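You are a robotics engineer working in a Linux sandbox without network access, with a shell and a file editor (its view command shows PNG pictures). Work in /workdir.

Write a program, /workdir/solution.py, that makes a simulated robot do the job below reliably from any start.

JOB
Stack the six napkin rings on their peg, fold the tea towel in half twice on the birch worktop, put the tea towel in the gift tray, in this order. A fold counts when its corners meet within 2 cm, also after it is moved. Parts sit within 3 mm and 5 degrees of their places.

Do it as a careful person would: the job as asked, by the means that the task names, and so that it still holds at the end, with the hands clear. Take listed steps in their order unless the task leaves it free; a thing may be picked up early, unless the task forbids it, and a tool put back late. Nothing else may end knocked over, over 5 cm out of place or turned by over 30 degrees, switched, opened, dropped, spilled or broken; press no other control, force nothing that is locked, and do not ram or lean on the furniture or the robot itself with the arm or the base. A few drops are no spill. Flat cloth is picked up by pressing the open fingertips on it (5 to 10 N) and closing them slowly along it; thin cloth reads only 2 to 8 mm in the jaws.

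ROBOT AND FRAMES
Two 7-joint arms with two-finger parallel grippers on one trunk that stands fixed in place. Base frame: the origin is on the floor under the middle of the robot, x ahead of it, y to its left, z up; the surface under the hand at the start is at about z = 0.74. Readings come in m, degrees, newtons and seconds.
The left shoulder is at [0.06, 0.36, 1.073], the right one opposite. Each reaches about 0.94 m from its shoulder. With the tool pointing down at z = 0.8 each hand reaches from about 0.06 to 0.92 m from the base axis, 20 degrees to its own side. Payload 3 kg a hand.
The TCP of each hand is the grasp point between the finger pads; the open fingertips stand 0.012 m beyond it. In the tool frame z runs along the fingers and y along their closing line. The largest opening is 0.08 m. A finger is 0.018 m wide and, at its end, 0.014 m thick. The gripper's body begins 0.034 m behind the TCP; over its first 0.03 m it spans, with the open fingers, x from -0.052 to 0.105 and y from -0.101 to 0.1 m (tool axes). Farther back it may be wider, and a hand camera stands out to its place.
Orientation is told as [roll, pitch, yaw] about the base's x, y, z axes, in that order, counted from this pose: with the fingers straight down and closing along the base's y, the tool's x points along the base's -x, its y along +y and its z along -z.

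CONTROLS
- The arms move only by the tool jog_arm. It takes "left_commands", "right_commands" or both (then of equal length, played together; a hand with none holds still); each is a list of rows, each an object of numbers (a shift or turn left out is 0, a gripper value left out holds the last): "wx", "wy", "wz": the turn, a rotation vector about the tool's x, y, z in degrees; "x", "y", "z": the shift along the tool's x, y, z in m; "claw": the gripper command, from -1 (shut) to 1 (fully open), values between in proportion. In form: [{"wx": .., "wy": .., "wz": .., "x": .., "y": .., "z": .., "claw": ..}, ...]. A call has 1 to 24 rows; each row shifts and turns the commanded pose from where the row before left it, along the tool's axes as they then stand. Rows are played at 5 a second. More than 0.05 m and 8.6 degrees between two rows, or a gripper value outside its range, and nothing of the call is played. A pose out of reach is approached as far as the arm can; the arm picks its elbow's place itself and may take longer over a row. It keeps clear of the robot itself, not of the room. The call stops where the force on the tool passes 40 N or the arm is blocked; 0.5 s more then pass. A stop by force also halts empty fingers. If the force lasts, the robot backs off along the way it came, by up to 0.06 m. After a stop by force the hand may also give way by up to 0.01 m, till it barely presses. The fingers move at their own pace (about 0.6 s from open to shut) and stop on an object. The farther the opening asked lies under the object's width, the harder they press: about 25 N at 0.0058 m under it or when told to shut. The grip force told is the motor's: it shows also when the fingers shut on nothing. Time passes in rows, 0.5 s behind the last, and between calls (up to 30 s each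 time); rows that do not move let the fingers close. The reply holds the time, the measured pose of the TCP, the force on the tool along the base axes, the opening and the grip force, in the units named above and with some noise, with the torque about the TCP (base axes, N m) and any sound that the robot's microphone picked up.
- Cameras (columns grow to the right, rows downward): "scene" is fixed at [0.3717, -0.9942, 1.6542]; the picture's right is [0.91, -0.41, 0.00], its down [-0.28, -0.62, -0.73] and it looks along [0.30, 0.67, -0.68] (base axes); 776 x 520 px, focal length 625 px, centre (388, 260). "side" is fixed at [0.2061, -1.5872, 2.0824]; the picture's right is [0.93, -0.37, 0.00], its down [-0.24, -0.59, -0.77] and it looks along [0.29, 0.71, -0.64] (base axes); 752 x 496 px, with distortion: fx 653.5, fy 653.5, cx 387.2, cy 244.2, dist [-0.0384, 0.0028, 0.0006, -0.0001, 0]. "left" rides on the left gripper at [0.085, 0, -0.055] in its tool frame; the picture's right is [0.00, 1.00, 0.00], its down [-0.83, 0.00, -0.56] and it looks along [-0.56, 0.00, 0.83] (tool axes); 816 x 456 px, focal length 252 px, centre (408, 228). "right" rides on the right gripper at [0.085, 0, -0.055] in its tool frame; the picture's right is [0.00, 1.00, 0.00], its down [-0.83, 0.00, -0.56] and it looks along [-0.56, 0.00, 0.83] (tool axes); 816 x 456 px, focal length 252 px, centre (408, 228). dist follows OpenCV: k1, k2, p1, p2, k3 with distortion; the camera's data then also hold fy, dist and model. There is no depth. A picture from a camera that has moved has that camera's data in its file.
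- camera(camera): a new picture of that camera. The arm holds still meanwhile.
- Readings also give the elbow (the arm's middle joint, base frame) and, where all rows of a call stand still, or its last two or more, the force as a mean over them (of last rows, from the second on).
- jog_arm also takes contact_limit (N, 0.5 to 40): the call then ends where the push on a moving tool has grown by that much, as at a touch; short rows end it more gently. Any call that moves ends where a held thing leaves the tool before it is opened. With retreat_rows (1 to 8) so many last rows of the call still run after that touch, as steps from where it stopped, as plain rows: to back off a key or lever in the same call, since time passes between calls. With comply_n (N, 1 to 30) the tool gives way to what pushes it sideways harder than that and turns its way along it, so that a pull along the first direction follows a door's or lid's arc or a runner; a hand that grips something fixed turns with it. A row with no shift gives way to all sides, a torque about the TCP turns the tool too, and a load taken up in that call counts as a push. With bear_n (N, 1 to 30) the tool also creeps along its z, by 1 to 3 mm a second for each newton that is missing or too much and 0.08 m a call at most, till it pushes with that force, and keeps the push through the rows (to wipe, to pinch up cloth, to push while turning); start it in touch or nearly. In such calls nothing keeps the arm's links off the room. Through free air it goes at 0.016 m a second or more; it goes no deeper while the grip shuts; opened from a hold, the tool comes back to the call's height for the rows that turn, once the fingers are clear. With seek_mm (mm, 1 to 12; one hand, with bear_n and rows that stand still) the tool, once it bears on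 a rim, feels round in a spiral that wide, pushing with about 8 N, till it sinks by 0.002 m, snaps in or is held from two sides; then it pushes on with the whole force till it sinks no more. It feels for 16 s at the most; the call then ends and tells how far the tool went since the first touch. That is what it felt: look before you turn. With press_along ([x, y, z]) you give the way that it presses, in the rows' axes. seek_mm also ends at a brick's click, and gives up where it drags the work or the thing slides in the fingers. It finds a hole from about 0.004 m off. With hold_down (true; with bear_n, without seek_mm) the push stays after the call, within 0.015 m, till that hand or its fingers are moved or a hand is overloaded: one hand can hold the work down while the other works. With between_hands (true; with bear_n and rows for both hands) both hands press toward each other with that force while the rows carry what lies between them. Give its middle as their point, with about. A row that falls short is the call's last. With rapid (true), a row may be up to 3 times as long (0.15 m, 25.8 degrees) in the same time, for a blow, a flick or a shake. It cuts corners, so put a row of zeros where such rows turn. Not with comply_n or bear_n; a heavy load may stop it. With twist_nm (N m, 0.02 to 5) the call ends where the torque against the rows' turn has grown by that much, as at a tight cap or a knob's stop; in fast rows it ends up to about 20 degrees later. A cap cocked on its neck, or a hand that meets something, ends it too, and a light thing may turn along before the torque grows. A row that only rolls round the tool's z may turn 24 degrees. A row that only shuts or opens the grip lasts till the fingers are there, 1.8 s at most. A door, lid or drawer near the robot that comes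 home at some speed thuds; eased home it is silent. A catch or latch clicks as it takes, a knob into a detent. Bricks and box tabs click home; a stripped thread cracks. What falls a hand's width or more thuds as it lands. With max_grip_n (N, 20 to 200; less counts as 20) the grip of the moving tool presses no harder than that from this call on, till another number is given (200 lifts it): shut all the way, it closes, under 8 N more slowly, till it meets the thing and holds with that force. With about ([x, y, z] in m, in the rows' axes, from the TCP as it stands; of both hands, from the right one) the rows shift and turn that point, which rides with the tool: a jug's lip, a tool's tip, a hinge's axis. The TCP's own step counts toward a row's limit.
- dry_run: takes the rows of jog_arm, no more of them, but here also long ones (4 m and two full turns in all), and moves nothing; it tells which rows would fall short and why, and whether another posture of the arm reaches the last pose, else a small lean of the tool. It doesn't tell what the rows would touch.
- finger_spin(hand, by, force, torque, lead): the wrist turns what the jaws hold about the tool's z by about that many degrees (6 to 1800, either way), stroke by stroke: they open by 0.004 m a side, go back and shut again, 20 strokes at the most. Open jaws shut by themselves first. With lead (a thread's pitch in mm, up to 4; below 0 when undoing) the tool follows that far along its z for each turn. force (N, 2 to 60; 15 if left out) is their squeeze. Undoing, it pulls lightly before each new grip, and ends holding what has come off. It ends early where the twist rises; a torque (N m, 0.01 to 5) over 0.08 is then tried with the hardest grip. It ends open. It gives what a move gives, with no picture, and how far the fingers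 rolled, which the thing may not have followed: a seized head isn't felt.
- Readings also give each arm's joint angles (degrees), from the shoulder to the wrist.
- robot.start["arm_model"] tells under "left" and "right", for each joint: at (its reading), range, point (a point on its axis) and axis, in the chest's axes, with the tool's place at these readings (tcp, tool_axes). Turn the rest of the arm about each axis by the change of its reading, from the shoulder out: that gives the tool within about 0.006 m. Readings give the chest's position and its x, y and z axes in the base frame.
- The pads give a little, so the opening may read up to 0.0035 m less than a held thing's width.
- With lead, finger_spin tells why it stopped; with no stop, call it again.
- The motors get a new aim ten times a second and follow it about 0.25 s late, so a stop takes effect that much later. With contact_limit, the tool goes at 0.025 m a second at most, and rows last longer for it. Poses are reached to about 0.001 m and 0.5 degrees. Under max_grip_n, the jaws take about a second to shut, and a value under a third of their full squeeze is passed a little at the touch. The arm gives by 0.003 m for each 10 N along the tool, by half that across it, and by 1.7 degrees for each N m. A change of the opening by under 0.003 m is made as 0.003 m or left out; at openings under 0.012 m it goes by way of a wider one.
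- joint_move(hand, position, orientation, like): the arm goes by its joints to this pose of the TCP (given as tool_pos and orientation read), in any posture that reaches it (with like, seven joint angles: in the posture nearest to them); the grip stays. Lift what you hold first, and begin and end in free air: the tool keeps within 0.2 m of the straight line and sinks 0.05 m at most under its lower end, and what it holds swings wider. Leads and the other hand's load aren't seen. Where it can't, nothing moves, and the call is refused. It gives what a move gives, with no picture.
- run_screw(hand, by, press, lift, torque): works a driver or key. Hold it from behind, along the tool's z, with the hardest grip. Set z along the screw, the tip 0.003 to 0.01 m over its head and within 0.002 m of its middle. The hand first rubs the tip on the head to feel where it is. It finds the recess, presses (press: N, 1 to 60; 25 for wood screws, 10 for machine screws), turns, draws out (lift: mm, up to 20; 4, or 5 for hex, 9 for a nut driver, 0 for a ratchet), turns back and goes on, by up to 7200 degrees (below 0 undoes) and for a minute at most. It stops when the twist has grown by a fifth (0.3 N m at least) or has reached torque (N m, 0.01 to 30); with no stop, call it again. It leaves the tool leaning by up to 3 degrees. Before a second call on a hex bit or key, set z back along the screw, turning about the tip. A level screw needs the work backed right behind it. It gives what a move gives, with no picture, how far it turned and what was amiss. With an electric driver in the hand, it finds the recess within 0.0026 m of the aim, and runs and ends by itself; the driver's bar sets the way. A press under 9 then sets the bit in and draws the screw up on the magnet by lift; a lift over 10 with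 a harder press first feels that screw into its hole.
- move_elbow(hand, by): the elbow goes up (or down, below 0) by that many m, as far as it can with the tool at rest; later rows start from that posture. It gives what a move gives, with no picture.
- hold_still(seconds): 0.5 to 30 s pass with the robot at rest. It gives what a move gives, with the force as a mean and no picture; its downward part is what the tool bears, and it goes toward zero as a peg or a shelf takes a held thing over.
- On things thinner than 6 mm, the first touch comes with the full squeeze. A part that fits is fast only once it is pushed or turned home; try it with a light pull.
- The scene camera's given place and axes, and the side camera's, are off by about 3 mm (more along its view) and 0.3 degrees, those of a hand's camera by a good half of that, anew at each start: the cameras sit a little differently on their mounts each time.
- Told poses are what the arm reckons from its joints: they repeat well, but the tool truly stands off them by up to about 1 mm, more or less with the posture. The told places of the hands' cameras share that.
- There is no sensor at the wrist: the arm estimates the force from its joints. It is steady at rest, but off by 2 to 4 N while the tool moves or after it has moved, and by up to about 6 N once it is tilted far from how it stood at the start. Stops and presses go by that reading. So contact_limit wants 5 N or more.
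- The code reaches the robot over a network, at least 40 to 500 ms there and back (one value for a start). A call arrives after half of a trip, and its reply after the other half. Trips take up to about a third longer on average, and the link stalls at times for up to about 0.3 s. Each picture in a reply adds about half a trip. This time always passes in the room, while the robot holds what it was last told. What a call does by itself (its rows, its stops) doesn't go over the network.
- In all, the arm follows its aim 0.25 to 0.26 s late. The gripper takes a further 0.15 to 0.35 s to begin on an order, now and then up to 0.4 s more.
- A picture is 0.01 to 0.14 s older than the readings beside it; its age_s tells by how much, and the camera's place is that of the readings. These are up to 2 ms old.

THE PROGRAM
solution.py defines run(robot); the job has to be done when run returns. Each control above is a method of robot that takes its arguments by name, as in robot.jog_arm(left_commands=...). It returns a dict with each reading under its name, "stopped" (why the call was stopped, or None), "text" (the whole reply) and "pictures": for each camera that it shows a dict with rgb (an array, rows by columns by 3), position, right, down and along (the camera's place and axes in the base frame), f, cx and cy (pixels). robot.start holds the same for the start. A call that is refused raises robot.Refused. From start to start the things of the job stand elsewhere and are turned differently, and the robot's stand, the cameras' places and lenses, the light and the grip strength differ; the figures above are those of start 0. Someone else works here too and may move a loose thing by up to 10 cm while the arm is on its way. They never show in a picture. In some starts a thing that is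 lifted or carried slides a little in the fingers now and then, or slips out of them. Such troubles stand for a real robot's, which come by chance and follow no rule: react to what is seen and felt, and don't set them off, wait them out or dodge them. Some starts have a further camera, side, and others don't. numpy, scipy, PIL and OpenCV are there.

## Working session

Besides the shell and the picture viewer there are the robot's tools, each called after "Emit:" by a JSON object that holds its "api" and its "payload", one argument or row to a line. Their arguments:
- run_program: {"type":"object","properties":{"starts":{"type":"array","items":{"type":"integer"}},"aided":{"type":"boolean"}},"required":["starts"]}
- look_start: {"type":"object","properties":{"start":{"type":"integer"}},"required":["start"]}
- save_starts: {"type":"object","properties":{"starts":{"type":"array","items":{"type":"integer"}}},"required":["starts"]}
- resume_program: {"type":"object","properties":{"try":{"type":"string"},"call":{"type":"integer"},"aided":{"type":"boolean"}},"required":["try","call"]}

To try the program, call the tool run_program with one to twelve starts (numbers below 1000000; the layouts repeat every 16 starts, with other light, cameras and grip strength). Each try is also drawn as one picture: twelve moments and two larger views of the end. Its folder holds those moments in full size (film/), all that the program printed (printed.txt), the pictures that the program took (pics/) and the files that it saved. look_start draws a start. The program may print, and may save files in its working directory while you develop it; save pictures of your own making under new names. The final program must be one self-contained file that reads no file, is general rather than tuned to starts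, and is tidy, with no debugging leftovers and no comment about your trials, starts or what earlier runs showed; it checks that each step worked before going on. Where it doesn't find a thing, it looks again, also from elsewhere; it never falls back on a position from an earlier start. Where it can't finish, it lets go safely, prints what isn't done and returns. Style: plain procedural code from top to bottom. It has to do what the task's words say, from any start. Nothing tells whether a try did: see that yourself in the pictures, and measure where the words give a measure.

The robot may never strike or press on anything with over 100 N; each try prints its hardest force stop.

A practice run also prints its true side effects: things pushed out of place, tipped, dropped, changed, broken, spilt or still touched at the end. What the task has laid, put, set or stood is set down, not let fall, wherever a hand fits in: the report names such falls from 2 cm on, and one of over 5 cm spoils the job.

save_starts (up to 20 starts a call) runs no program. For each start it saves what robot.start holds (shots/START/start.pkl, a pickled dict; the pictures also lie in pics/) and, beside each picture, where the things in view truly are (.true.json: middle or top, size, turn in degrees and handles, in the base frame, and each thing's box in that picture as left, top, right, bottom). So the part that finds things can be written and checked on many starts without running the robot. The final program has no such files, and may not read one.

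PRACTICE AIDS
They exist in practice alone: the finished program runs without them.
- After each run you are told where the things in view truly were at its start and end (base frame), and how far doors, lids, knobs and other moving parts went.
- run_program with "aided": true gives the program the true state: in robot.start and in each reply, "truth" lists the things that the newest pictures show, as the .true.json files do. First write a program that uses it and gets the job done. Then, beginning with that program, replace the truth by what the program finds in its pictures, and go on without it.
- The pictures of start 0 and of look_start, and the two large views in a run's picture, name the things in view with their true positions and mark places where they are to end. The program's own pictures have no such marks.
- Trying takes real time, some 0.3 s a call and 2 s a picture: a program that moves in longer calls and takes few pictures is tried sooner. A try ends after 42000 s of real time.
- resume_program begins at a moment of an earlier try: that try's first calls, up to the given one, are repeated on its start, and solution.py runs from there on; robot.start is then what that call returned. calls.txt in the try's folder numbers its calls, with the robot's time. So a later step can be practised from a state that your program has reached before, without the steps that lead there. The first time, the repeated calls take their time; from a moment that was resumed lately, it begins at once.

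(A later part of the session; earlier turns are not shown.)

```bash
cd /workdir && cat src/g_towel.py && cat src/z_run.py && cat src/dbg.py && cat build.sh
```

```text
# ---------------------------------------------------------------- freeing the towel

TUNE = dict(g=0.058, force=12, step=0.012, offr=-0.001)


def survey_worktop(cell):
    """Find the wall, the peg, its board and the tray; returns the towel."""
    views = look_down(cell, np.array([0.5, 0.14]))
    for place in ((0.6, 0.14), (0.7, 0.14), (0.58, 0.02)):
        views += look_down(cell, np.array(place))
        wall = worktop_edge(views[::2], 1)
        cell['peg'] = find_peg(views[-4::2], *RING_AREA, cell['stacked']) or cell['peg']
        cell['board'] = cell['peg'] and find_board(views, cell['peg'][0])
        if wall and cell['board'] is not None:
            break
    else:
        raise GiveUp('the peg on its board by the wall was not found')
    cell['wall'] = wall
    towel = find_cloth(views, cell['board'], TOWEL_SIZE, 0.0)
    see_tray(cell)
    return see_cloth(cell, towel['centre'] if towel else np.array(place), TOWEL_SIZE, 0.025)


def lift_peg(cell):
    """Raise the empty peg a few millimetres; returns the pose at which it was gripped, or None."""
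    for _ in range(3):
        travel(cell, {'left': [at_height(over_peg(cell), LOOK_HEIGHT), over_peg(cell)]}, width=0.08)
        if not check_peg(cell, look(cell, 'left')):
            continue
        foot, axis = cell['peg']
        grasp = pose(foot + (PEG_HEIGHT - 0.024) * axis)
        travel(cell, {'left': [backed_off(grasp, 0.045)]}, width=0.06)
        if move(cell, {'left': [grasp]}, step=0.01, contact_limit=8):
            set_opening(cell, ['left'], 0.0)
            if abs(opening(cell, 'left') - 2 * SHAFT_RADIUS) < 0.005:
                move(cell, {'left': [backed_off(grasp, 0.005)]}, step=0.003)
                return grasp
        set_opening(cell, ['left'], 0.06)
        rise(cell, ['left'], TRAVEL_HEIGHT)
    raise GiveUp('the peg cannot be lifted off the towel')


def set_peg_down(cell, grasp):
    move(cell, {'left': [backed_off(grasp, -0.002)]}, step=0.002, contact_limit=6)
    set_opening(cell, ['left'], 0.06)
    rise(cell, ['left'], TRAVEL_HEIGHT)


def under_peg(cell, towel):
    return inside(cell['peg'][0], rectangle_corners(towel['centre'], towel['yaw'], TOWEL_SIZE), FOOT_RADIUS + 0.012)


def free_towel(cell, towel):
    """Draw the towel lengthwise off the board, lifting the peg meanwhile if it stands on the towel."""
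    for _ in range(4):
        tray_edge, board_edge = free_stretch(cell)
        frame = turn2(towel['yaw'])
        right_edge = rectangle_corners(towel['centre'], towel['yaw'], TOWEL_SIZE)[:, 1].min()
        distance = min(towel['centre'][1] - (tray_edge + board_edge) / 2, right_edge - tray_edge - 0.01) / frame[1, 1]
        if distance < 0.02:
            return towel
        grasp = lift_peg(cell) if under_peg(cell, towel) and not cell['stacked'] else None
        start, end = ({'right': pose(with_height(towel['centre'] + frame @ [0, -0.19 - more], TOP), towel['yaw'] + 90)}
                      for more in (0.0, distance))
        drawn = slide(cell, towel, start, end)
        if grasp is not None:
            set_peg_down(cell, grasp)
        towel = see_cloth(cell, towel['centre'] - drawn * distance * frame[:, 1], TOWEL_SIZE, 0.025)
    raise GiveUp('the towel cannot be drawn off the board')


# ---------------------------------------------------------------- folding the towel

def work_line(cell):
    """The x along which the towel is folded: as near as the worktop's edge allows, so that both hands reach it."""
    return max(cell['near edge'] + 0.188, 0.535)


def square_towel(cell, towel):
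    """Draw the towel by its near edge to where both hands reach all of it, turning it square; returns it as seen there."""
    for _ in range(4):
        goal = np.array([work_line(cell), np.clip(np.mean(free_stretch(cell)), *(towel['centre'][1] + [-0.03, 0.03]))])
        if np.abs(towel['centre'] - goal).max() < 0.025 and abs(towel['yaw']) < 5:
            return towel if towel['miss'] < 0.005 else see_cloth(cell, towel['centre'], TOWEL_SIZE, 0.005)
        left_now = (towel['centre'] + turn2(towel['yaw']) @ [-0.14, 0])[1]
        left = np.clip(cell['peg'][0][1] - 0.15 - max(left_now, goal[1]), 0.09, 0.16)
        starts, ends = (abreast(with_height(centre + turn2(yaw) @ [-0.14, (left - 0.16) / 2], TOP), (left + 0.16) / 2, yaw, (0.0, 0.0))
                        for centre, yaw in ((towel['centre'], towel['yaw']), (goal, 0.0)))
        towel = see_cloth(cell, goal if slide(cell, towel, starts, ends) else towel['centre'], TOWEL_SIZE, 0.01)
    raise GiveUp('the towel cannot be laid square for folding')


def first_fold(cell, near):
    """Lift the towel by its middle line, so that its halves hang together, and lay it down again toward the right.

    The hands lean as the hems land, which keeps the upper half from coming out longer. Returns where the towel lies.
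    """
    half_gap, yaws = 0.138, (90.0, 90.0)
    for _ in range(3):
        towel = square_towel(cell, free_towel(cell, see_cloth(cell, near, TOWEL_SIZE, 0.025)))
        near, angle = towel['centre'] + turn2(towel['yaw']) @ [0, -0.001], towel['yaw'] - 90
        if take_pleat(cell, towel, abreast(with_height(near, TOP), half_gap, angle, yaws), 0.04, 7):
            break
    else:
        raise GiveUp('the towel cannot be picked up for the first fold')
    x, y = work_line(cell), min(free_stretch(cell)[1], cell['peg'][0][1] - 0.09, 0.21)
    lean, high = 45.0, TOP + 0.255
    lay = [(x, y - onward, TOP + height, -90, leaning, leaning) for onward, height, leaning in
           ((0.0, 0.24, lean), (0.095, 0.205, lean), (0.205, 0.12, 20), (0.265, 0.05, 0), (0.28, 0.027, 0))]
    carry(cell, [(*near, TOP + 0.014, angle, 0, 0), (*near, high, angle, 0, 0)], half_gap, yaws, 0.018)
    carry(cell, [(*near, high, angle, 0, 0), (x, y, high, -90, lean, lean), lay[0]], half_gap, yaws, 0.012)
    cell['now'] = cell['robot'].hold_still(seconds=1.5)
    carry(cell, lay, half_gap, yaws, 0.018)
    release_crease(cell, 0.02, (0.0, -0.03, 0.0))
    return np.array([x, y - 0.185])


def crease_spots(towel):
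    """Where the left and the right hand take the once folded towel: midway between its ends, close to its sides."""
    far, close = towel['corners'][2:]
    frame = turn2(np.degrees(np.arctan2(*(far - close)[::-1])))
    middle = (far + close) / 2 - frame[:, 1] * HALF_SIZE[1] / 2
    offsets = (towel['outline'] - middle) @ frame
    right, left = edges_at(offsets, 1, 0.0, 0.03) + [0.026, -0.03]
    return [middle + frame @ [edges_at(offsets, 0, side, 0.012).mean() - short, side]
            for side, short in ((left, 0.005), (right, -TUNE['offr']))]


def second_fold(cell, near):
    """The same across the first fold, laid down away from the robot. Returns where the towel lies.

    The hand at the first crease leans, which keeps the upper half from landing askew.
    """
    yaws = (-90.0, 90.0)
    for _ in range(3):
        towel = see_cloth(cell, near, HALF_SIZE, 0.012)
        if towel['miss'] > 0.03:
            raise GiveUp('the halves of the towel do not meet after the first fold')
        left, right = crease_spots(towel)
        near, half_gap = (left + right) / 2, np.linalg.norm(left - right) / 2
        angle = np.degrees(np.arctan2(*(left - right)[::-1])) - 90
        if take_pleat(cell, towel, abreast(with_height(near, TOP), half_gap, angle, yaws), 0.08, 10):
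            break
    else:
        raise GiveUp('the towel cannot be picked up for the second fold')
    x, y, lean = work_line(cell) - 0.125, near[1], -50.0
    lay = [(x + onward, y, TOP + height, 0, 0, leaning) for onward, height, leaning in
           ((0.0, 0.185, lean), (0.12, 0.14, lean), (0.23, 0.06, 0), (0.27, 0.025, 0))]
    carry(cell, [(*near, TOP + 0.014, angle, 0, 0), (*near, TOP + 0.185, angle, 0, 0), lay[0]], half_gap, yaws, 0.014)
    cell['now'] = cell['robot'].hold_still(seconds=1.0)
    carry(cell, lay, half_gap, yaws, 0.016)
    release_crease(cell, 0.035, (0.035, 0.0, 0.005))
    return np.array([x + 0.2, y])


# ---------------------------------------------------------------- putting the towel in the tray

def see_packet(cell, near, heading):
    """The folded towel as the right hand sees it; its yaw points from its hems to its last crease."""
    rise(cell, ['right'], TRAVEL_HEIGHT)
    for shift in ((-0.09, 0.0), (-0.12, 0.05), (-0.05, -0.06)):
        travel(cell, {'right': [pose((*(near + shift), LOOK_HEIGHT - 0.03))]}, width=0.08)
        views = [look(cell, 'right')]
        packet = find_cloth(views, cell['board'], PACKET_SIZE, heading)
        if packet and np.linalg.norm(packet['centre'] - near) < 0.08:
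            return packet
        near = packet['centre'] if packet else near
    raise GiveUp('the folded towel was not found')


def slide_packet(cell, packet, centre, yaw, ahead=0.0):
    """Slide the folded towel to a place, pressing it that far left of its middle; returns it as seen afterwards."""
    start, end = ({'right': pose(with_height(middle + turn2(angle) @ [0, ahead], TOP), angle + 90 * bool(ahead))}
                  for middle, angle in ((packet['centre'], packet['yaw']), (centre, yaw)))
    if slide(cell, packet, start, end):
        return see_packet(cell, centre, yaw)
    return see_packet(cell, packet['centre'], packet['yaw'])


def lift_over_wall(cell, packet):
    """Draw the folded towel into the tray by a pleat along its first crease; returns it as seen afterwards.

    The finger nearer the hems stays put while the pleat is gathered, and pushes them back as it is smoothed out,
    which keeps the layers from shifting.
    """
    frame = turn2(packet['yaw'])
    crease = edges_at((packet['outline'] - packet['centre']) @ frame, 1, 0.0, 0.03)[0]
    spot = pose(with_height(packet['centre'] + frame @ [0, crease + TUNE['g']], TOP), packet['yaw'])
    if not take_pleat(cell, packet, {'right': spot}, 0.08, TUNE['force'], 1):
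        return see_packet(cell, packet['centre'], packet['yaw'])
    centre, yaw = cell['tray']
    across = (spot[:2] - centre) @ turn2(yaw)[:, 0]
    path = [pose(with_height(centre + turn2(yaw) @ [across, along], TOP + height), yaw)
            for along, height in ((0.15, 0.085), (-0.061, 0.085), (-0.091, 0.05))]
    if draw(cell, {'right': [at_height(hand_pose(cell, 'right'), TOP + 0.06), *path]}, step=TUNE['step']):
        press(cell, {'right': path[-1]}, 8)
        smooth_out(cell, ['right'], 0.08, 8, -1)
    return see_packet(cell, hand_pose(cell, 'right')[:2] + [0, 0.055], yaw)


def put_in_tray(cell, packet):
    """Slide the folded towel square before the tray's left wall and take it over, until all of it is seen inside."""
    travel(cell, {'left': [pose((0.55, 0.3, LOOK_HEIGHT))]})
    for _ in range(8):
        see_tray(cell)
        centre, yaw = cell['tray']
        if inside(packet['outline'], rectangle_corners(centre, yaw, TRAY_SIZE), 0.006).all():
            return
        before = centre + turn2(yaw) @ [0, 0.29]
        beyond_wall = (packet['centre'] - centre) @ turn2(yaw)[:, 1] - TRAY_SIZE[1] / 2
        if beyond_wall < 0:
            packet = slide_packet(cell, packet, centre, yaw, -0.07 * (beyond_wall > -0.09))
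        elif np.linalg.norm(packet['centre'] - before) > 0.02 or abs(packet['yaw'] - yaw) > 4:
            packet = slide_packet(cell, packet, before, yaw, 0.07 * (beyond_wall < 0.09))
        else:
            packet = lift_over_wall(cell, packet)
    raise GiveUp('the towel cannot be brought wholly inside the tray')


# ---------------------------------------------------------------- the job

def let_go(cell):
    """Set down whatever the hands hold, open them and draw them up."""
    holding = [hand for hand in HANDS if 0.001 < opening(cell, hand) < 0.05 and cell['now'][hand + '_grip_force'] > 5]
    if holding:
        move(cell, {hand: [at_height(hand_pose(cell, hand), TOP + 0.022)] for hand in holding}, contact_limit=6)
        set_opening(cell, holding, 0.06)
    for hand in HANDS:
        now = hand_pose(cell, hand)
        move(cell, {hand: [at_height(now, max(now[2], TRAVEL_HEIGHT))]}, step=0.02)


def run(robot):
    cell = {'robot': robot, 'now': robot.start, 'mount': {'left': [], 'right': []},
            'wall': np.inf, 'near edge': None, 'board': None, 'tray': None, 'peg': None, 'stacked': 0, 'rings': []}
    to_do = ['stacking the rings', 'folding the towel', 'putting the towel in the tray']
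    try:
        travel(cell, {'right': [pose((0.5, -0.2, LOOK_HEIGHT))]})
        free_towel(cell, survey_worktop(cell))

        travel(cell, {'right': [pose((0.48, -0.35, LOOK_HEIGHT))]})
        stack_rings(cell)
        to_do.pop(0)

        towel = survey_worktop(cell)
        packet = see_cloth(cell, second_fold(cell, first_fold(cell, towel['centre'])), PACKET_SIZE, 0.025)
        if packet['miss'] > 0.04:
            raise GiveUp('the corners of the towel do not meet after the second fold')
        to_do.pop(0)

        put_in_tray(cell, packet)
        print('Done: the rings are on the peg and the folded towel lies in the tray.')
    except (GiveUp, robot.Refused) as trouble:
        let_go(cell)
        print('Not done: %s, because %s.' % (', '.join(to_do), trouble))


# ======== debug layer (development only)
import pickle, time, traceback
DBG = {'log': [], 'truth': None, 'n': 0}
np.set_printoptions(suppress=True, precision=4, linewidth=200)
ARM_MODEL = {'left': {'at': [3.51, -34.53, 2.92, 143.18, 1.75, 71.34, 5.39], 'range': [[-164.0, 164.0], [-99.0, 99.0], [-164.0, 164.0], [6.0, 174.0], [-164.0, 164.0], [-33.0, 179.0], [-209.0, 119.0]], 'point': [[0.06, 0.36, 0.0], [0.06, 0.36, 0.0], [-0.1188, 0.371, 0.2603], [-0.0513, 0.3626, 0.307], [0.3369, 0.3237, 0.2622], [0.3369, 0.3237, 0.2622], [0.4245, 0.3154, 0.1552]], 'axis': [[0.0, 0.0, -1.0], [0.0613, 0.9981, 0.0], [0.5658, -0.0347, -0.8238], [0.1031, 0.9943, 0.0289], [-0.9432, 0.0885, 0.3202], [0.0934, 0.9956, -0.0001], [0.0003, 0.0001, 1.0]], 'slides': [False, False, False, False, False, False, False], 'tcp': [0.4245, 0.3154, 0.0552], 'tool_axes': [[-1.0, -0.0005, 0.0003], [-0.0005, 1.0, -0.0001], [-0.0003, -0.0001, -1.0]]}}
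class Proxy:
    def __init__(self, robot):
        self.r = robot; self.start = dict(robot.start); self.Refused = robot.Refused
        if 'arm_model' not in self.start: self.start['arm_model'] = ARM_MODEL; self.start.setdefault('chest position', [0, 0, 1.073])
        DBG['truth'] = robot.start.get('truth'); DBG['last'] = robot.start
    def __getattr__(self, name):
        f = getattr(self.r, name)
        def g(**kw):
            r = f(**kw); DBG['n'] += 1
            if r.get('truth'): DBG['truth'] = r['truth']
            if 'left_tool_pos' in r: DBG['last'] = r
            DBG['log'].append((DBG['n'], name, {k: v for k, v in kw.items() if 'commands' not in k}, {k: v for k, v in r.items() if k not in ('pictures',)}))
            if r.get('stopped'): say('STOP', name, {k: v for k, v in kw.items() if 'commands' not in k}, r['stopped'], r.get('left_tool_pos'), r.get('left_force'), r.get('right_tool_pos'), r.get('right_force'))
            if name in ('joint_move', 'move_elbow'): say(name, r['left_joint angles'], r['left_elbow'])
            if 'leant' in r.get('text', ''): say('LEANT', [l for l in r['text'].splitlines() if 'leant' in l])
            if 'sound' in r.get('text', ''): say('SOUND', [l for l in r['text'].splitlines() if 'sound' in l])
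            return r
        return g
def say(*a):
    with open('dbg.txt', 'a') as f: print('[%d t=%.0f]' % (DBG['n'], DBG['last']['t']), *a, file=f)
def truth(name): return [t for t in (DBG['truth'] or []) if t['name'] == name]
def wrap(name, after=None, before=None):
    f = globals().get(name)
    if f is None: return
    def g(*a, **k):
        if before: before(*a, **k)
        r = f(*a, **k)
        if after: after(r, *a, **k)
        return r
    globals()[name] = g
def mm(v): return np.round(np.asarray(v) * 1000, 1).tolist()
def ring_txt(ring):
    T = truth('napkin ring'); s = '%s tilt %.0f q%.2f' % (np.round(ring[0], 3), angle_between(ring[1], UP), ring[2] if len(ring) > 2 else 0)
    if T:
        t = min(T, key=lambda t: np.linalg.norm(ring[0] - t['centre'])); s += ' err %s true tilt %s' % (mm(ring[0] - t['centre']), t['tilt'])
    return s
def peg_txt(peg):
    if peg is None: return 'None'
    T = truth('wooden peg'); s = '%s tilt %.1f' % (np.round(peg[0], 4), angle_between(peg[1], UP))
    if T: s += ' err %s true tilt %s' % (mm(peg[0] + peg[1] * .0695 - T[0]['centre']), T[0]['tilt'])
    return s
def _survey(r, cell):
    say('survey', len(cell['ring views']), 'views; edges', cell['near edge'], cell['wall'], 'stacked', cell['stacked'], 'peg', peg_txt(cell['peg']), 'mount', [mm(e) for e in cell['mount']['left'][-2:]])
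    for g in cell['rings']: say('    ', ring_txt(g))
wrap('survey_rings', _survey)
wrap('choose_grasp', lambda r, cell, ring, like=None: say('grasp', ring_txt(ring), '->', np.round(r, 3), np.round(foresee(cell, [entry_for(r), r]), 3)))
wrap('pick_ring', lambda r, cell, ring: say('picked', None if r is None else (mm(r[0]), np.round(r[1], 2)), 'w', opening(cell, 'left'), 'elbow', cell['now']['left_elbow']))
def _inhand(r, cell, held):
    now = hand_pose(cell, 'left'); A = axes_of(now)
    say('in hand', None if r[1] is None else (mm(r[1][0]), np.round(r[1][1], 2), ring_txt((now[:3] + A @ r[1][0], A @ r[1][1]))))
wrap('look_in_hand', _inhand)
wrap('fit_peg', lambda r, views, foot, axis, stacked, reach: DBG.__setitem__('pegq', r[2]) or (reach < .0025 and say('   low peg', peg_txt(r), 'q%.2f' % r[2])))
wrap('check_peg', lambda r, cell, view: say('peg', r, peg_txt(cell['peg']), 'q%.2f' % DBG['pegq']))
wrap('count_stacked', lambda r, view, peg: say('count', r))
def tw_txt():
    t = truth('tea towel')
    if not t: return 'no truth'
    t = t[0]; C = np.array(t['own_corners']); D = [round(1000*np.linalg.norm(C[i]-C[j])) for i, j in ((0,1),(2,3),(0,3),(1,2),(0,2),(1,3))]
    return '%s top %s d %s' % (np.round(C*1000).astype(int).tolist(), t['top_z'], D)
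import os
START = int(os.getcwd().split('start')[-1].split('_')[0]) if 'start' in os.getcwd() else 0
def aided(): return DBG['truth'] is not None
def snap(cell, cam='scene'): cell['robot'].camera(camera=cam)
def true_corners(cell, cam='scene'):
    if not aided(): return None
    if cam: snap(cell, cam)
    t = truth('tea towel')
    return np.array(t[0]['own_corners']) if t else None
def ints(v): return np.round(np.asarray(v) * 1000).astype(int).tolist()
def stage(cell, tag):
    C = true_corners(cell)
    if C is None: return say(tag, 'w', mm([opening(cell, h) for h in HANDS]))
    L, R = hand_pose(cell, 'left')[:3], hand_pose(cell, 'right')[:3]; u = unit((L - R)[:2]); v = np.array([u[1], -u[0]])
    say(tag, 'across', ints((C[:, :2] - L[:2]) @ v), 'along', ints((C[:, :2] - L[:2]) @ u), 'z', ints(C[:, 2] - .74), 'w', mm([opening(cell, h) for h in HANDS]))
def rel(cell, tag, heading, cam='scene'):
    C = true_corners(cell, cam)
    if C is None: return
    q = (C[:, :2] - C[:, :2].mean(0)) @ turn2(heading)
    say('REL', tag, 'long', ints(-q[:, 0]), 'side', ints(q[:, 1]), 'max', round(1000 * max(np.linalg.norm(a - b) for a in C for b in C)), 'top', round(truth('tea towel')[0]['top_z'] * 1000 - 740))
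def cloth_txt(r): return '%s yaw %.1f miss %.0f' % (ints(r['centre']), r['yaw'], 1000 * r['miss'])
wrap('see_cloth', lambda r, cell, near, size, *a: say('see', ints(size), cloth_txt(r), ints(r['corners']), 'true', tw_txt()))
wrap('see_packet', lambda r, cell, near, heading: say('packet', cloth_txt(r), 'near', ints(near), round(heading)))
wrap('see_tray', lambda r, cell: say('tray', ints(cell['tray'][0]), cell['tray'][1], [(t['top'], t['yaw']) for t in truth('gift tray') if 'top' in t]))
wrap('survey_worktop', lambda r, cell: say('worktop board', ints(cell['board'].mean(0)), 'peg', peg_txt(cell['peg'])))
wrap('bare_share', lambda r, views, corners: say('bare %.3f' % r))
wrap('lift_peg', lambda r, cell: say('peg lifted', opening(cell, 'left'), cell['now']['left_force']))
wrap('press', lambda r, cell, places, force: r or say('PRESS failed', [hand_pose(cell, h) for h in places]))
wrap('move', lambda r, cell, paths, **k: r or say('SHORT', {h: np.round(p[-1] - hand_pose(cell, h), 3).tolist() for h, p in paths.items()}, k, cell['now']['left_joint angles']))
def _pinch(r, cell, hands, force, drift):
    if len(hands) == 2:
        stage(cell, 'pinch%d' % (1 + (force > 8)))
        if force > 8 and aided(): snap(cell, 'left')
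    else: say('grip', r, mm(opening(cell, 'right'))); rel(cell, 'gripped', cell['tray'][1], 'right')
wrap('pinch', _pinch)
def _fold1(r, cell, near):
    C = true_corners(cell)
    if C is not None: say('PAIR c0-c3', ints(C[0, :2] - C[3, :2]), 'c1-c2', ints(C[1, :2] - C[2, :2]))
wrap('first_fold', _fold1)
wrap('second_fold', lambda r, cell, near: rel(cell, 'free', 0))
def in_tray(cell, tag, cam=None):
    rel(cell, tag, cell['tray'][1], cam); C = true_corners(cell, None); T = truth('gift tray')
    if C is not None and T: say('IN', tag, 'y', ints((C[:, :2] - T[0].get('top', T[0].get('centre'))[:2]) @ turn2(T[0]['yaw'] + 90)[:, 1]), 'z', ints(C[:, 2] - TOP), 'tray', ints(T[0].get('top', T[0].get('centre'))[:2]), T[0]['yaw'])
wrap('put_in_tray', lambda r, cell, packet: in_tray(cell, 'end'))
wrap('slide_packet', None, lambda cell, packet, centre, yaw, ahead: say('SLIDE', ints(centre - packet['centre']), round(yaw - packet['yaw']), ahead))
wrap('lift_over_wall', lambda r, cell, packet: say('OUT', ints(np.abs((r['outline'] - cell['tray'][0]) @ turn2(cell['tray'][1])).max(0))), lambda cell, packet: in_tray(cell, 'before'))
wrap('smooth_out', lambda r, cell, hands, *a: len(hands) == 1 and in_tray(cell, 'smoothed', 'right'), lambda cell, hands, *a: len(hands) == 1 and (say('W', mm(opening(cell, 'right'))), in_tray(cell, 'in', 'right')))

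_run = run
def run(robot):
    t0 = time.time(); say('CFG', TUNE) if not DBG.__setitem__('last', robot.start) else 0
    try: _run(Proxy(robot))
    except Exception:
        say(traceback.format_exc()); print("crashed")
    finally:
        say('end, real time', time.time() - t0); pickle.dump(DBG['log'], open('log.pkl', 'wb'))
#!/bin/sh
cd /workdir
cat src/[a-z]_*.py > solution.py
if [ "$1" != final ]; then cat src/dbg.py >> solution.py; fi
if [ -n "$2" ]; then cat $2 >> solution.py; fi
python3 -c "import ast;ast.parse(open('solution.py').read())"; wc -l solution.py
```

```bash
cd /workdir && cat src/a_head.py src/d_motion.py
```

```text
"""Stack six napkin rings on their peg, fold the tea towel in half twice, lay it in the gift tray.

Lengths are in metres, angles in degrees, places in the robot's base frame.
"""
import itertools

import cv2
import numpy as np
from scipy import ndimage
from scipy.spatial.transform import Rotation

# ---------------------------------------------------------------- the things and the robot

TOP = 0.74                      # height of the worktop
BOARD_TOP = TOP + 0.009
RING_COUNT = 6
RING_RADIUS, RING_HEIGHT = 0.023, 0.018
PEG_HEIGHT, FOOT_RADIUS, FOOT_HEIGHT, SHAFT_RADIUS = 0.139, 0.038, 0.016, 0.0167
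TOWEL_SIZE = np.array([0.336, 0.46])
BOARD_SIZE = np.array([0.32, 0.16])
TRAY_SIZE = np.array([0.30, 0.25])
TRAY_HEIGHT = 0.025

# Turned bodies as circles: radius, height, and +1 on the outside or -1 in the bore.
RING = np.array([[0.0225, -0.009, 1], [0.0228, 0.0, 1], [0.0225, 0.009, 1],
                 [0.0182, -0.009, -1], [0.0182, 0.009, -1]])
PEG = np.array([[FOOT_RADIUS, 0.0, 1], [FOOT_RADIUS, FOOT_HEIGHT - 0.002, 1]]
               + [[SHAFT_RADIUS, h, 1] for h in np.linspace(0.024, 0.120, 17)]
               + [[0.0160, 0.126, 1], [0.0140, 0.132, 1], [0.0110, 0.136, 1], [0.0060, 0.1385, 1]])

UP = np.array([0.0, 0.0, 1.0])
FINGERS_DOWN = np.diag([-1.0, 1.0, -1.0])
TIP, PALM = 0.012, 0.034        # fingertips beyond the TCP, gripper body behind it
PALM_ROW = 425                  # below this row a hand camera sees its own palm
PAD_SEEN = np.array([0.04355, 0.0369, 0.0915])      # middle of an open pad in its camera's axes

# The hand as boxes in its own axes (low corner, high corner): body, camera.
HAND_BOXES = np.array([[[-0.052, -0.101, -0.3], [0.036, 0.101, -PALM]],
                       [[0.0, -0.032, -0.3], [0.105, 0.032, -PALM]]])


class GiveUp(Exception):
    """The job cannot be finished."""


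# ---------------------------------------------------------------- geometry

def unit(vector):
    return vector / np.linalg.norm(vector, axis=-1, keepdims=True)


def turn2(angle):
    c, s = np.cos(np.radians(angle)), np.sin(np.radians(angle))
    return np.array([[c, -s], [s, c]])


def swing(source, target):
    """The shortest turn that takes one direction into another."""
    normal = np.cross(source, target)
    angle = np.arctan2(np.linalg.norm(normal), source @ target)
    return Rotation.from_rotvec(normal / max(np.linalg.norm(normal), 1e-12) * angle).as_matrix()


def angle_between(a, b):
    return np.degrees(np.arccos(np.clip(a @ b, -1.0, 1.0)))


def with_height(points, z):
    points = np.asarray(points, float)[..., :2]
    return np.concatenate([points, np.full(points.shape[:-1] + (1,), z)], axis=-1)


def pose(place, yaw=0.0, lean=(0.0, 0.0)):
    """A hand's pose as six numbers: the TCP, the yaw, and how far its top leans toward x and y."""
    return np.array([*place, yaw, *lean], float)


def axes_of(hand_pose):
    yaw, lean_x, lean_y = hand_pose[3:]
    turn = Rotation.from_rotvec([-lean_y, lean_x, 0], degrees=True) * Rotation.from_euler('z', yaw, degrees=True)
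    return turn.as_matrix() @ FINGERS_DOWN


def pose_of(place, axes):
    lean = swing(UP, -axes[:, 2])
    upright = lean.T @ axes @ FINGERS_DOWN
    about = Rotation.from_matrix(lean).as_rotvec(degrees=True)
    return pose(place, np.degrees(np.arctan2(upright[1, 0], upright[0, 0])), (about[1], -about[0]))


def backed_off(hand_pose, distance):
    """The pose drawn back along the fingers."""
    return np.concatenate([hand_pose[:3] - distance * axes_of(hand_pose)[:, 2], hand_pose[3:]])


def at_height(hand_pose, z):
    return np.concatenate([hand_pose[:2], [z], hand_pose[3:]])


# ---------------------------------------------------------------- moving and looking

HANDS = ('left', 'right')
UPRIGHT_PLACE = [0.6, 0.3, 1.0]
UPRIGHT_JOINTS = [3.0, 3.0, 3.0, 124.0, 0.0, 53.0, 6.0]     # the left arm at that place, with its elbow up
ELBOW_RADIUS = 0.112


def hand_pose(cell, hand):
    now = cell['now']
    turn = Rotation.from_euler('xyz', now[hand + '_orientation'], degrees=True)
    return pose_of(now[hand + '_tool_pos'], turn.as_matrix() @ FINGERS_DOWN)


def opening(cell, hand):
    return cell['now'][hand + '_width']


def claw_for(width):
    return float(np.clip(width / 0.04 - 1, -1, 1))


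def left_arm(start, joints):
    """The left arm at some joint angles: its joints as points and axes, and its tool's place and axes."""
    model = start['arm_model']['left']
    turn, shift, points, axes = np.eye(3), np.array(start['chest position']), [], []
    for change, point, axis in zip(np.radians(joints - model['at']), np.array(model['point']), np.array(model['axis'])):
        points.append(turn @ point + shift)
        axes.append(turn @ axis)
        own = cv2.Rodrigues(change * axis)[0]
        turn, shift = turn @ own, shift + turn @ (point - own @ point)
    return np.array(points), np.array(axes), turn @ model['tcp'] + shift, turn @ np.transpose(model['tool_axes'])


def foresee(cell, path):
    """The least room that the left arm would have along a path: from the wall, and from its joints' ends in degrees.

    Like the arm itself, this follows the path with the least motion of the joints.
    """
    start, joints = cell['robot'].start, np.array(cell['now']['left_joint angles'])
    low, high = np.transpose(start['arm_model']['left']['range'])
    way = [hand_pose(cell, 'left'), *path]
    wall_room = joint_room = np.inf
    for begin, end in zip(way[:-1], way[1:]):
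        change = np.linalg.norm((end - begin).reshape(2, 3), axis=1) / [0.012, 3.0]
        for goal in [*np.linspace(begin, end, int(change.max()) + 2)[1:], end]:
            points, axes, place, tool = left_arm(start, joints)
            error = [*(goal[:3] - place), *cv2.Rodrigues(axes_of(goal) @ tool.T)[0].ravel()]
            effects = np.hstack([np.cross(axes, place - points), axes])
            joints = joints + np.degrees(effects @ np.linalg.solve(effects.T @ effects + 1e-5 * np.eye(6), error))
            wall_room = min(wall_room, cell['wall'] - max(points[3, 1] + ELBOW_RADIUS, points[4, 1] + 0.085))
            joint_room = min(joint_room, *(joints - low), *(high - joints))
    return wall_room, joint_room


def row_between(a, b):
    """The row that takes a hand from one pose to the next."""
    axes = axes_of(a)
    shift = (b[:3] - a[:3]) @ axes
    turn = Rotation.from_matrix(axes.T @ axes_of(b)).as_rotvec(degrees=True)
    return dict(zip(('x', 'y', 'z', 'wx', 'wy', 'wz'), map(float, [*shift, *turn])))


def play(cell, rows, **limits):
    """Play rows for one hand or both; returns why they were stopped, or None."""
    for first in range(0, len(next(iter(rows.values()))), 24):
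        part = {hand + '_commands': own[first:first + 24] for hand, own in rows.items()}
        cell['now'] = cell['robot'].jog_arm(**part, **limits)
        if cell['now']['stopped']:
            return cell['now']['stopped']
    return None


def nears_wall(cell, path, room):
    """Whether a path would bring the left arm closer to the wall than that, and closer than it is."""
    return foresee(cell, path)[0] < min(foresee(cell, [hand_pose(cell, 'left')])[0] - 0.001, room)


def play_by_wall(cell, rows, left_poses, **limits):
    """Play rows one at a time, raising the left elbow again whenever it has swung toward the wall."""
    for index, goal in enumerate(left_poses):
        if nears_wall(cell, [goal], 0.03):
            cell['now'] = cell['robot'].move_elbow(hand='left', by=0.05)
        if nears_wall(cell, [goal], 0.0):
            return 'the wall is in the way'
        stopped = play(cell, {hand: own[index:index + 1] for hand, own in rows.items()}, **limits)
        if stopped:
            return stopped
    return None


def move(cell, paths, step=0.04, width=None, **limits):
    """Move one hand or both through lists of poses of equal length; returns whether they arrived."""
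    ways = np.array([[hand_pose(cell, hand), *path] for hand, path in paths.items()]).swapaxes(0, 1)
    stations = [ways[0]]
    for begin, end in zip(ways[:-1], ways[1:]):
        change = np.linalg.norm((end - begin).reshape(-1, 2, 3), axis=2) / [step, 8.0]
        stations += list(np.linspace(begin, end, int(change.max()) + 2)[1:])
    poses = dict(zip(paths, np.swapaxes(stations, 0, 1)))
    rows = {hand: [row_between(a, b) for a, b in zip(own[:-1], own[1:])] for hand, own in poses.items()}
    if width is not None:
        for own in rows.values():
            own[0]['claw'] = claw_for(width)
    if 'left' in paths and nears_wall(cell, paths['left'], 0.015):
        stopped = play_by_wall(cell, rows, poses['left'][1:], **limits)
    else:
        stopped = play(cell, rows, **limits)
    return not stopped and all(np.linalg.norm(hand_pose(cell, hand)[:3] - path[-1][:3]) < 0.008
                               for hand, path in paths.items())


def travel(cell, paths, **options):
    """A move through free air that has to arrive."""
    if not move(cell, paths, **options):
        if not move(cell, {hand: path[-1:] for hand, path in paths.items()}, **options):
            raise GiveUp('a hand cannot get to its place (%s)' % cell['now']['stopped'])


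def set_opening(cell, hands, width):
    return play(cell, {hand: [{'claw': claw_for(width)}] for hand in hands})


def look(cell, hand):
    """A new view from a hand's camera, whose place is corrected by where it sees its own open fingers."""
    picture = cell['robot'].camera(camera=hand)['pictures'][hand]
    errors = cell['mount'][hand]
    if opening(cell, hand) > 0.0795:
        error = mount_error(picture)
        errors += [] if error is None else [error]
    view = make_view(picture)
    view['opening'] = opening(cell, hand)
    if errors:
        view['position'] = view['position'] + np.median(errors, axis=0) @ [view['right'], view['down'], view['along']]
    return view


def rise(cell, hands, height):
    """Draw hands back along their fingers until they are at least that high."""
    poses = {hand: hand_pose(cell, hand) for hand in hands}
    paths = {hand: [backed_off(now, (height - now[2]) / -axes_of(now)[2, 2])]
             for hand, now in poses.items() if now[2] < height - 0.005}
    if paths:
        travel(cell, paths)


def straighten(cell):
    """Bring the left elbow upright again if it has wandered aside, from where it would swing toward the wall."""
    joints = cell['now']['left_joint angles']
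    if abs(joints[0] - joints[2]) > 25:
        rise(cell, ['left'], UPRIGHT_PLACE[2])
        cell['now'] = cell['robot'].joint_move(hand='left', position=UPRIGHT_PLACE, orientation=[0.0, 0.0, 0.0],
                                               like=UPRIGHT_JOINTS)
```

```bash
cd /workdir && cat src/c_flat.py; tools/sum.sh 052; cat tools/sum.sh
```

```text
# ---------------------------------------------------------------- finding the flat things

WORK_AREA = (0.2, -0.75), (1.0, 0.75)
CORNER_SIGNS = np.array([[-1, -1], [1, -1], [1, 1], [-1, 1]])       # near right, then anticlockwise


def birch_map(view):
    return (np.abs(view['red']) < 0.08) & (view['pale'] < 0.13) & (view['light'] > -0.4)


def board_map(view):
    return (view['pale'] > 0.2) & (view['light'] < 0.0) & (view['red'] < 0.15)


def cloth_map(view):
    """One for the white cloth and its stripes, falling to zero for the worktop."""
    return np.clip(np.maximum(view['pale'] / 0.28, view['red'] / 0.35), 0, 1)


def rim_map(view):
    """Where wood or card is darker than the wood or card around it, as at the tray's walls."""
    brown = (view['pale'] < 0.15) & (view['red'] < 0.2)
    closed = cv2.morphologyEx(np.where(brown, np.minimum(view['light'], 0.1), -2), cv2.MORPH_CLOSE, np.ones((41, 41), np.uint8))
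    return np.clip((closed - view['light']) / 0.35, 0, 1) * brown


def from_above(views, grid, make_map, unseen, agreed=False):
    """A map at the places of a grid: its mean over the views that see the place, or the least of them."""
    values = []
    for view in views:
        pixels = project(view, grid)
        values.append(np.ma.array(sample(make_map(view).astype(np.float32), pixels), mask=~in_sight(view, pixels)))
    values = np.ma.stack(values)
    return (values.min(axis=0) if agreed else values.mean(axis=0)).filled(unseen).astype(np.float32)


def worktop_edge(views, axis):
    """The x of the worktop's near edge (axis 0) or the y of its left edge, where the wall stands (axis 1), or None."""
    grid = plane_grid((0.1, 0.0), (0.8, 0.95), 0.005, TOP)
    birch = from_above(views, grid, birch_map, np.nan)
    known, birch = ~np.isnan(birch), np.nan_to_num(birch)
    inward = (1, -1)[axis]
    step = (np.roll(birch, -2 * inward, axis) - np.roll(birch, 2 * inward, axis)) * np.roll(known, -2, axis) * np.roll(known, 2, axis)
    profile = ndimage.uniform_filter1d(step.sum(axis=1 - axis), 4)[4:-4]
    strong = np.flatnonzero((profile == ndimage.maximum_filter1d(profile, 9)) & (profile > 0.6 * profile.max()))
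    return grid[0, 0, axis] + 0.005 * (4 + strong[::inward][0]) if profile.max() > 15 else None


def match_rectangle(values, grid, size, yaws, bands, allowed=True):
    """Centre, yaw and score of the rectangle that fits a map best.

    Each band (inner margin, outer margin, weight) adds the map's mean between two outlines.
    """
    step = grid[1, 0, 0] - grid[0, 0, 0]
    half = int((np.hypot(*size) / 2 + 0.05) / step)
    offsets = np.moveaxis(np.mgrid[-half:half + 1, -half:half + 1], 0, -1) * step
    best = None, None, -np.inf
    for yaw in yaws:
        outside = (np.abs(offsets @ turn2(yaw)) - np.asarray(size) / 2).max(axis=-1)
        masks = [np.clip(0.5 + np.minimum(outside - inner, outer - outside) / step, 0, 1) for inner, outer, _ in bands]
        kernel = sum(band[2] * mask / mask.sum() for band, mask in zip(bands, masks))
        score = np.where(allowed, cv2.filter2D(values, -1, kernel, borderType=cv2.BORDER_CONSTANT), -np.inf)
        if score.max() > best[2]:
            best = grid[np.unravel_index(score.argmax(), score.shape)][:2], float(yaw), float(score.max())
    return best


def rectangle_corners(centre, yaw, size):
    return centre + CORNER_SIGNS * size / 2 @ turn2(yaw).T


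def find_board(views, peg_foot):
    """The corners of the ring board at the peg, or None."""
    grid = plane_grid(*WORK_AREA, 0.005, BOARD_TOP)
    values = from_above(views, grid, board_map, 0.0) - from_above(views, grid, birch_map, 0.0)
    centre, yaw, score = match_rectangle(values, grid, BOARD_SIZE, range(-90, 90, 5), [(-1, 0, 0.5), (0, 0.03, -0.5)],
                                         allowed=np.linalg.norm(grid - peg_foot, axis=2) < 0.22)
    return rectangle_corners(centre, yaw, BOARD_SIZE) if score > 0.25 else None


def find_tray(views):
    """Centre of the tray and the yaw of its long side, or None."""
    grid = plane_grid(*WORK_AREA, 0.004, TOP + TRAY_HEIGHT / 2)
    bands = [(-0.01, 0.006, 1.0), (-0.05, -0.02, -1.0)]
    centre, yaw, score = match_rectangle(from_above(views, grid, rim_map, 0.0), grid, TRAY_SIZE, range(-90, 90, 2), bands)
    if score < 0.25:
        return None
    grid = plane_grid(centre - 0.19, centre + 0.19, 0.001, TOP + TRAY_HEIGHT)
    light = from_above(views, grid, lambda view: np.clip(view['light'], -1, 0.1), 0.0)
    bright_rim = [(-0.008, -0.004, -0.6), (-0.004, 0.0, 1.0), (0.0, 0.004, -0.4)]
    return match_rectangle(light, grid, TRAY_SIZE, yaw + np.arange(-3, 3.1, 0.5), bright_rim,
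                           allowed=np.linalg.norm(grid[..., :2] - centre, axis=2) < 0.012)[:2]


def inside(points, corners, margin):
    """Which points lie within a margin of a convex outline, whose corners run anticlockwise."""
    sides = unit(np.roll(corners, -1, axis=0) - corners)
    inward = sides[:, ::-1] * [-1, 1]
    return (points[..., :2] @ inward.T - (corners * inward).sum(axis=1) > -margin).all(axis=-1)


def cloth_from_above(views, grid, board, unseen):
    """The cloth map without glare, which differs between views, and without the board, which is darker."""
    on_board = inside(grid, board, 0.02) * from_above(views, grid, board_map, 0.0)
    return from_above(views, grid, cloth_map, unseen, agreed=True) * (1 - on_board)


def cloth_outline(views, board, centre, yaw, size):
    """The outline of the cloth that lies about a rectangle, as points on the worktop."""
    reach = np.hypot(*size) / 2 + 0.05
    grid = plane_grid(centre - reach, centre + reach, 0.001, TOP + 0.002)
    near = inside(grid, rectangle_corners(centre, yaw, size), 0.04)
    cloth = cloth_from_above(views, grid, board, 0.0)
    mask = ndimage.binary_fill_holes((cloth > 0.55) & near).astype(np.uint8)
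    contours = cv2.findContours(cv2.morphologyEx(mask, cv2.MORPH_OPEN, np.ones((3, 3), np.uint8)),
                                cv2.RETR_EXTERNAL, cv2.CHAIN_APPROX_NONE)[0]
    if not contours:
        return None
    columns, rows = max(contours, key=cv2.contourArea)[:, 0].T
    return grid[rows, columns, :2]


def outline_corners(points, yaw):
    """The four points of an outline that stand out farthest along the diagonals."""
    along = points @ turn2(yaw) @ CORNER_SIGNS.T
    weights = np.exp((along - along.max(axis=0)) / 0.0007)
    return weights.T @ points / weights.sum(axis=0)[:, None] + 0.001 * CORNER_SIGNS @ turn2(yaw).T


def fit_rectangle(corners, size):
    """Centre and yaw of the rectangle through four corners, or the best three, and how far it misses them."""
    model = CORNER_SIGNS * size / 2
    fits = []
    for chosen in ([0, 1, 2, 3], *map(list, itertools.combinations(range(4), 3))):
        seen, own = corners[chosen], model[chosen]
        cross = (own - own.mean(axis=0)).T @ (seen - seen.mean(axis=0))
        yaw = np.degrees(np.arctan2(cross[0, 1] - cross[1, 0], np.trace(cross)))
        centre = seen.mean(axis=0) - turn2(yaw) @ own.mean(axis=0)
        fits.append((centre, yaw, np.linalg.norm(rectangle_corners(centre, yaw, size)[chosen] - seen, axis=1).max()))
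    return fits[0] if fits[0][2] < 0.004 else min(fits, key=lambda fit: fit[2])


def find_cloth(views, board, size, heading):
    """A cloth of that size, turned within 45 degrees of a heading, or None.

    Gives its centre, yaw, outline and corners, and how far the corners miss the size.
    """
    grid = plane_grid(*WORK_AREA, 0.005, TOP + 0.002)
    values = 2 * cloth_from_above(views, grid, board, 0.5) - 1
    centre, yaw, score = match_rectangle(values, grid, size, heading + np.arange(-45, 46, 3), [(-1, 0, 0.5), (0, 0.03, -0.5)],
                                         allowed=grid[..., 0] < 0.84)
    points = cloth_outline(views, board, centre, yaw, size) if score > 0.5 else None
    if points is None:
        return None
    corners = outline_corners(points, yaw)
    fitted_centre, fitted_yaw, miss = fit_rectangle(corners, size)
    if miss < 0.012:
        centre, yaw = fitted_centre, fitted_yaw
    else:
        corners = corners if miss < 0.03 else rectangle_corners(centre, yaw, size)
    return {'centre': centre, 'yaw': yaw, 'outline': points, 'corners': corners, 'miss': miss}


def edges_at(offsets, axis, across, band):
    """Where an outline, given as offsets from its middle, crosses a line along an axis: the low and the high place."""
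    along = offsets[np.abs(offsets[:, 1 - axis] - across) < band, axis]
    if not ((along < 0).any() and (along > 0).any()):
        raise GiveUp('the towel does not lie flat')
    return np.array([np.median(along[along < 0]), np.median(along[along > 0])])


def bare_share(views, corners):
    """How much of what is seen well inside a cloth's corners shows the bare worktop."""
    grid = plane_grid(corners.min(axis=0), corners.max(axis=0), 0.003, TOP + 0.002)
    birch = from_above(views, grid, birch_map, np.nan)
    seen = inside(grid, corners, -0.02) & ~np.isnan(birch)
    bare = ndimage.binary_opening(seen & (np.nan_to_num(birch) > 0.4), np.ones((3, 3)))
    return bare.sum() / max(seen.sum(), 1)


1440: free [-4 -6 4 5] [1 3 -1 -3] max 12|SLIDE [-68 -144] -8 0.0|STOP the held thing left the tool; the commanded pos|gripped [-2 -9 5 7] [5 -9 2 3] max 19|SHORT {'right': [-0.0 0.0 -0.004 0.4 0.297 -0.107]} |W 6.9|OUT [111 124]|end [-6 -6 7 6] [3 -7 2 2] max 16|IN end y [120 110 120 120] z [5 10 8 6]|
1441: free [-6 -4 5 6] [4 -1 -4 1] max 14|SLIDE [-99 -237] -15 0.0|gripped [-6 -5 4 7] [6 -3 -5 2] max 15|W 7.8|OUT [106 124]|end [-4 -7 4 6] [5 0 -5 0] max 14|IN end y [88 83 78 83] z [5 10 8 6]|
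1443: free [-6 -5 5 6] [2 2 -2 -2] max 12|SLIDE [-2 -180] -10 0.0|STOP the held thing left the tool; the commanded pos|gripped [-5 -8 6 7] [4 -5 -1 1] max 17|W 5.9|OUT [101 130]|end [-4 -8 6 6] [4 -2 -2 0] max 15|IN end y [109 104 103 105] z [5 10 8 7]|
1444: free [-5 -4 5 6] [3 0 -3 0] max 12|SLIDE [-90 -134] 5 0.0|gripped [-6 -4 5 5] [7 -5 -5 3] max 17|W 5.3|OUT [105 135]|SLIDE [-1 9] -9 -0.0|end [-6 -4 6 4] [6 -3 -4 1] max 16|IN end y [116 107 105 110] z [5 10 8 7]|
1445: STOP the held thing left the tool; the commanded pos|free [-4 -7 4 6] [1 0 -2 0] max 13|SLIDE [-170 -123] -5 0.0|STOP the held thing left the tool; the commanded pos|gripped [-3 -7 4 6] [4 -7 -1 4] max 17|W 7.4|OUT [94 146]|SLIDE [0 17] -3 -0.0|end [-4 -4 4 5] [9 -7 -6 3] max 17|IN end y [115 99 99 108] z [5 10 8 7]|
1446: free [-6 -4 5 5] [0 3 1 -3] max 12|SLIDE [-195 -64] 3 0.0|STOP the held thing left the tool; the commanded pos|gripped [-5 -6 5 6] [1 -2 2 -1] max 13|SHORT {'right': [0.0 -0.0 -0.002 0.2 0.076 0.21]} {'|W 6.7|OUT [98 127]|end [-5 -5 5 5] [4 0 0 -4] max 13|IN end y [107 104 104 100] z [5 10 8 6]|
1447: free [-5 -6 4 5] [2 2 -1 -3] max 12|SLIDE [-76 -199] -16 0.0|STOP the held thing left the tool; the commanded pos|gripped [-6 -4 4 6] [6 -9 2 1] max 16|SHORT {'right': [-0.001 0.0 -0.01 0.2 0.079 -0.118]}|PRESS failed [array([  0.481   -0.5619   0.767  -11.|W 6.3|OUT [99 135]|SLIDE [-3 23] 1 -0.0|end [-7 -2 3 5] [11 -6 -5 -1] max 19|IN end y [119 101 102 106] z [5 10 8 7]|
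1448: free [-7 -5 4 6] [3 2 -3 -2] max 14|SLIDE [-197 -73] 3 0.0|STOP the held thing left the tool; the commanded pos|gripped [-6 -6 4 7] [5 -3 -2 1] max 14|W 6.9|OUT [98 125]|end [-7 -2 5 4] [10 -3 -6 0] max 20|IN end y [120 107 104 110] z [5 9 8 7]|
1451: free [-2 -6 4 4] [1 1 1 -3] max 11|SLIDE [-112 -190] 0 0.0|STOP the held thing left the tool; the commanded pos|gripped [-3 -5 5 4] [6 -9 1 2] max 15|SHORT {'right': [-0.001 0.001 -0.006 -0.1 -0.09 -0.1|W 6.8|OUT [99 127]|end [-4 -4 5 3] [7 -8 -2 3] max 16|IN end y [114 99 105 110] z [5 10 8 7]|
1453: SHORT {'left': [0.0 -0.022 0.033 0.0 0.0 0.0] 'right|SHORT {'left': [0.003 -0.018 0.024 -0.0 -0.0 0.1] 'r|
1454: STOP the held thing left the tool; the commanded pos|free [-4 -5 4 6] [1 0 -2 1] max 12|SLIDE [-96 -224] 1 0.0|STOP the held thing left the tool; the commanded pos|gripped [-5 -4 5 5] [5 -4 -5 5] max 15|W 6.5|OUT [119 126]|end [-4 -6 4 6] [3 0 -5 2] max 12|IN end y [92 89 84 91] z [5 10 8 7]|
1455: STOP the held thing left the tool; the commanded pos|STOP the held thing left the tool; the commanded pos|free [-5 -4 5 6] [3 1 -3 -1] max 12|SLIDE [-147 -146] -7 0.0|gripped [-5 -6 5 7] [5 -5 -2 2] max 16|SHORT {'right': [-0.001 0.0 -0.003 0.3 -0.1 0.004]} |W 7.4|OUT [99 124]|end [-8 -1 5 4] [9 -7 -5 3] max 19|IN end y [118 102 104 112] z [5 10 8 7]|
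#!/bin/sh
for d in /workdir/runs/$1_*; do printf "%s: " ${d##*_start}; grep -E "${2:-REL (free|gripped|end)|STOP.*(left the|passed|blocked)|\] W |Error|SLIDE|OUT|IN end|SHORT.*right|PRESS}" $d/dbg.txt | sed -E 's/^\[[0-9]+ t=[0-9]+\] +//; s/,//g; s/REL //; s/ top.*//; s/long //; s/side //; s/STOP jog_arm .*hand\):/STOP/; s/ tray \[.*//' | cut -c1-52 | tr '\n' '|'; echo; done
```

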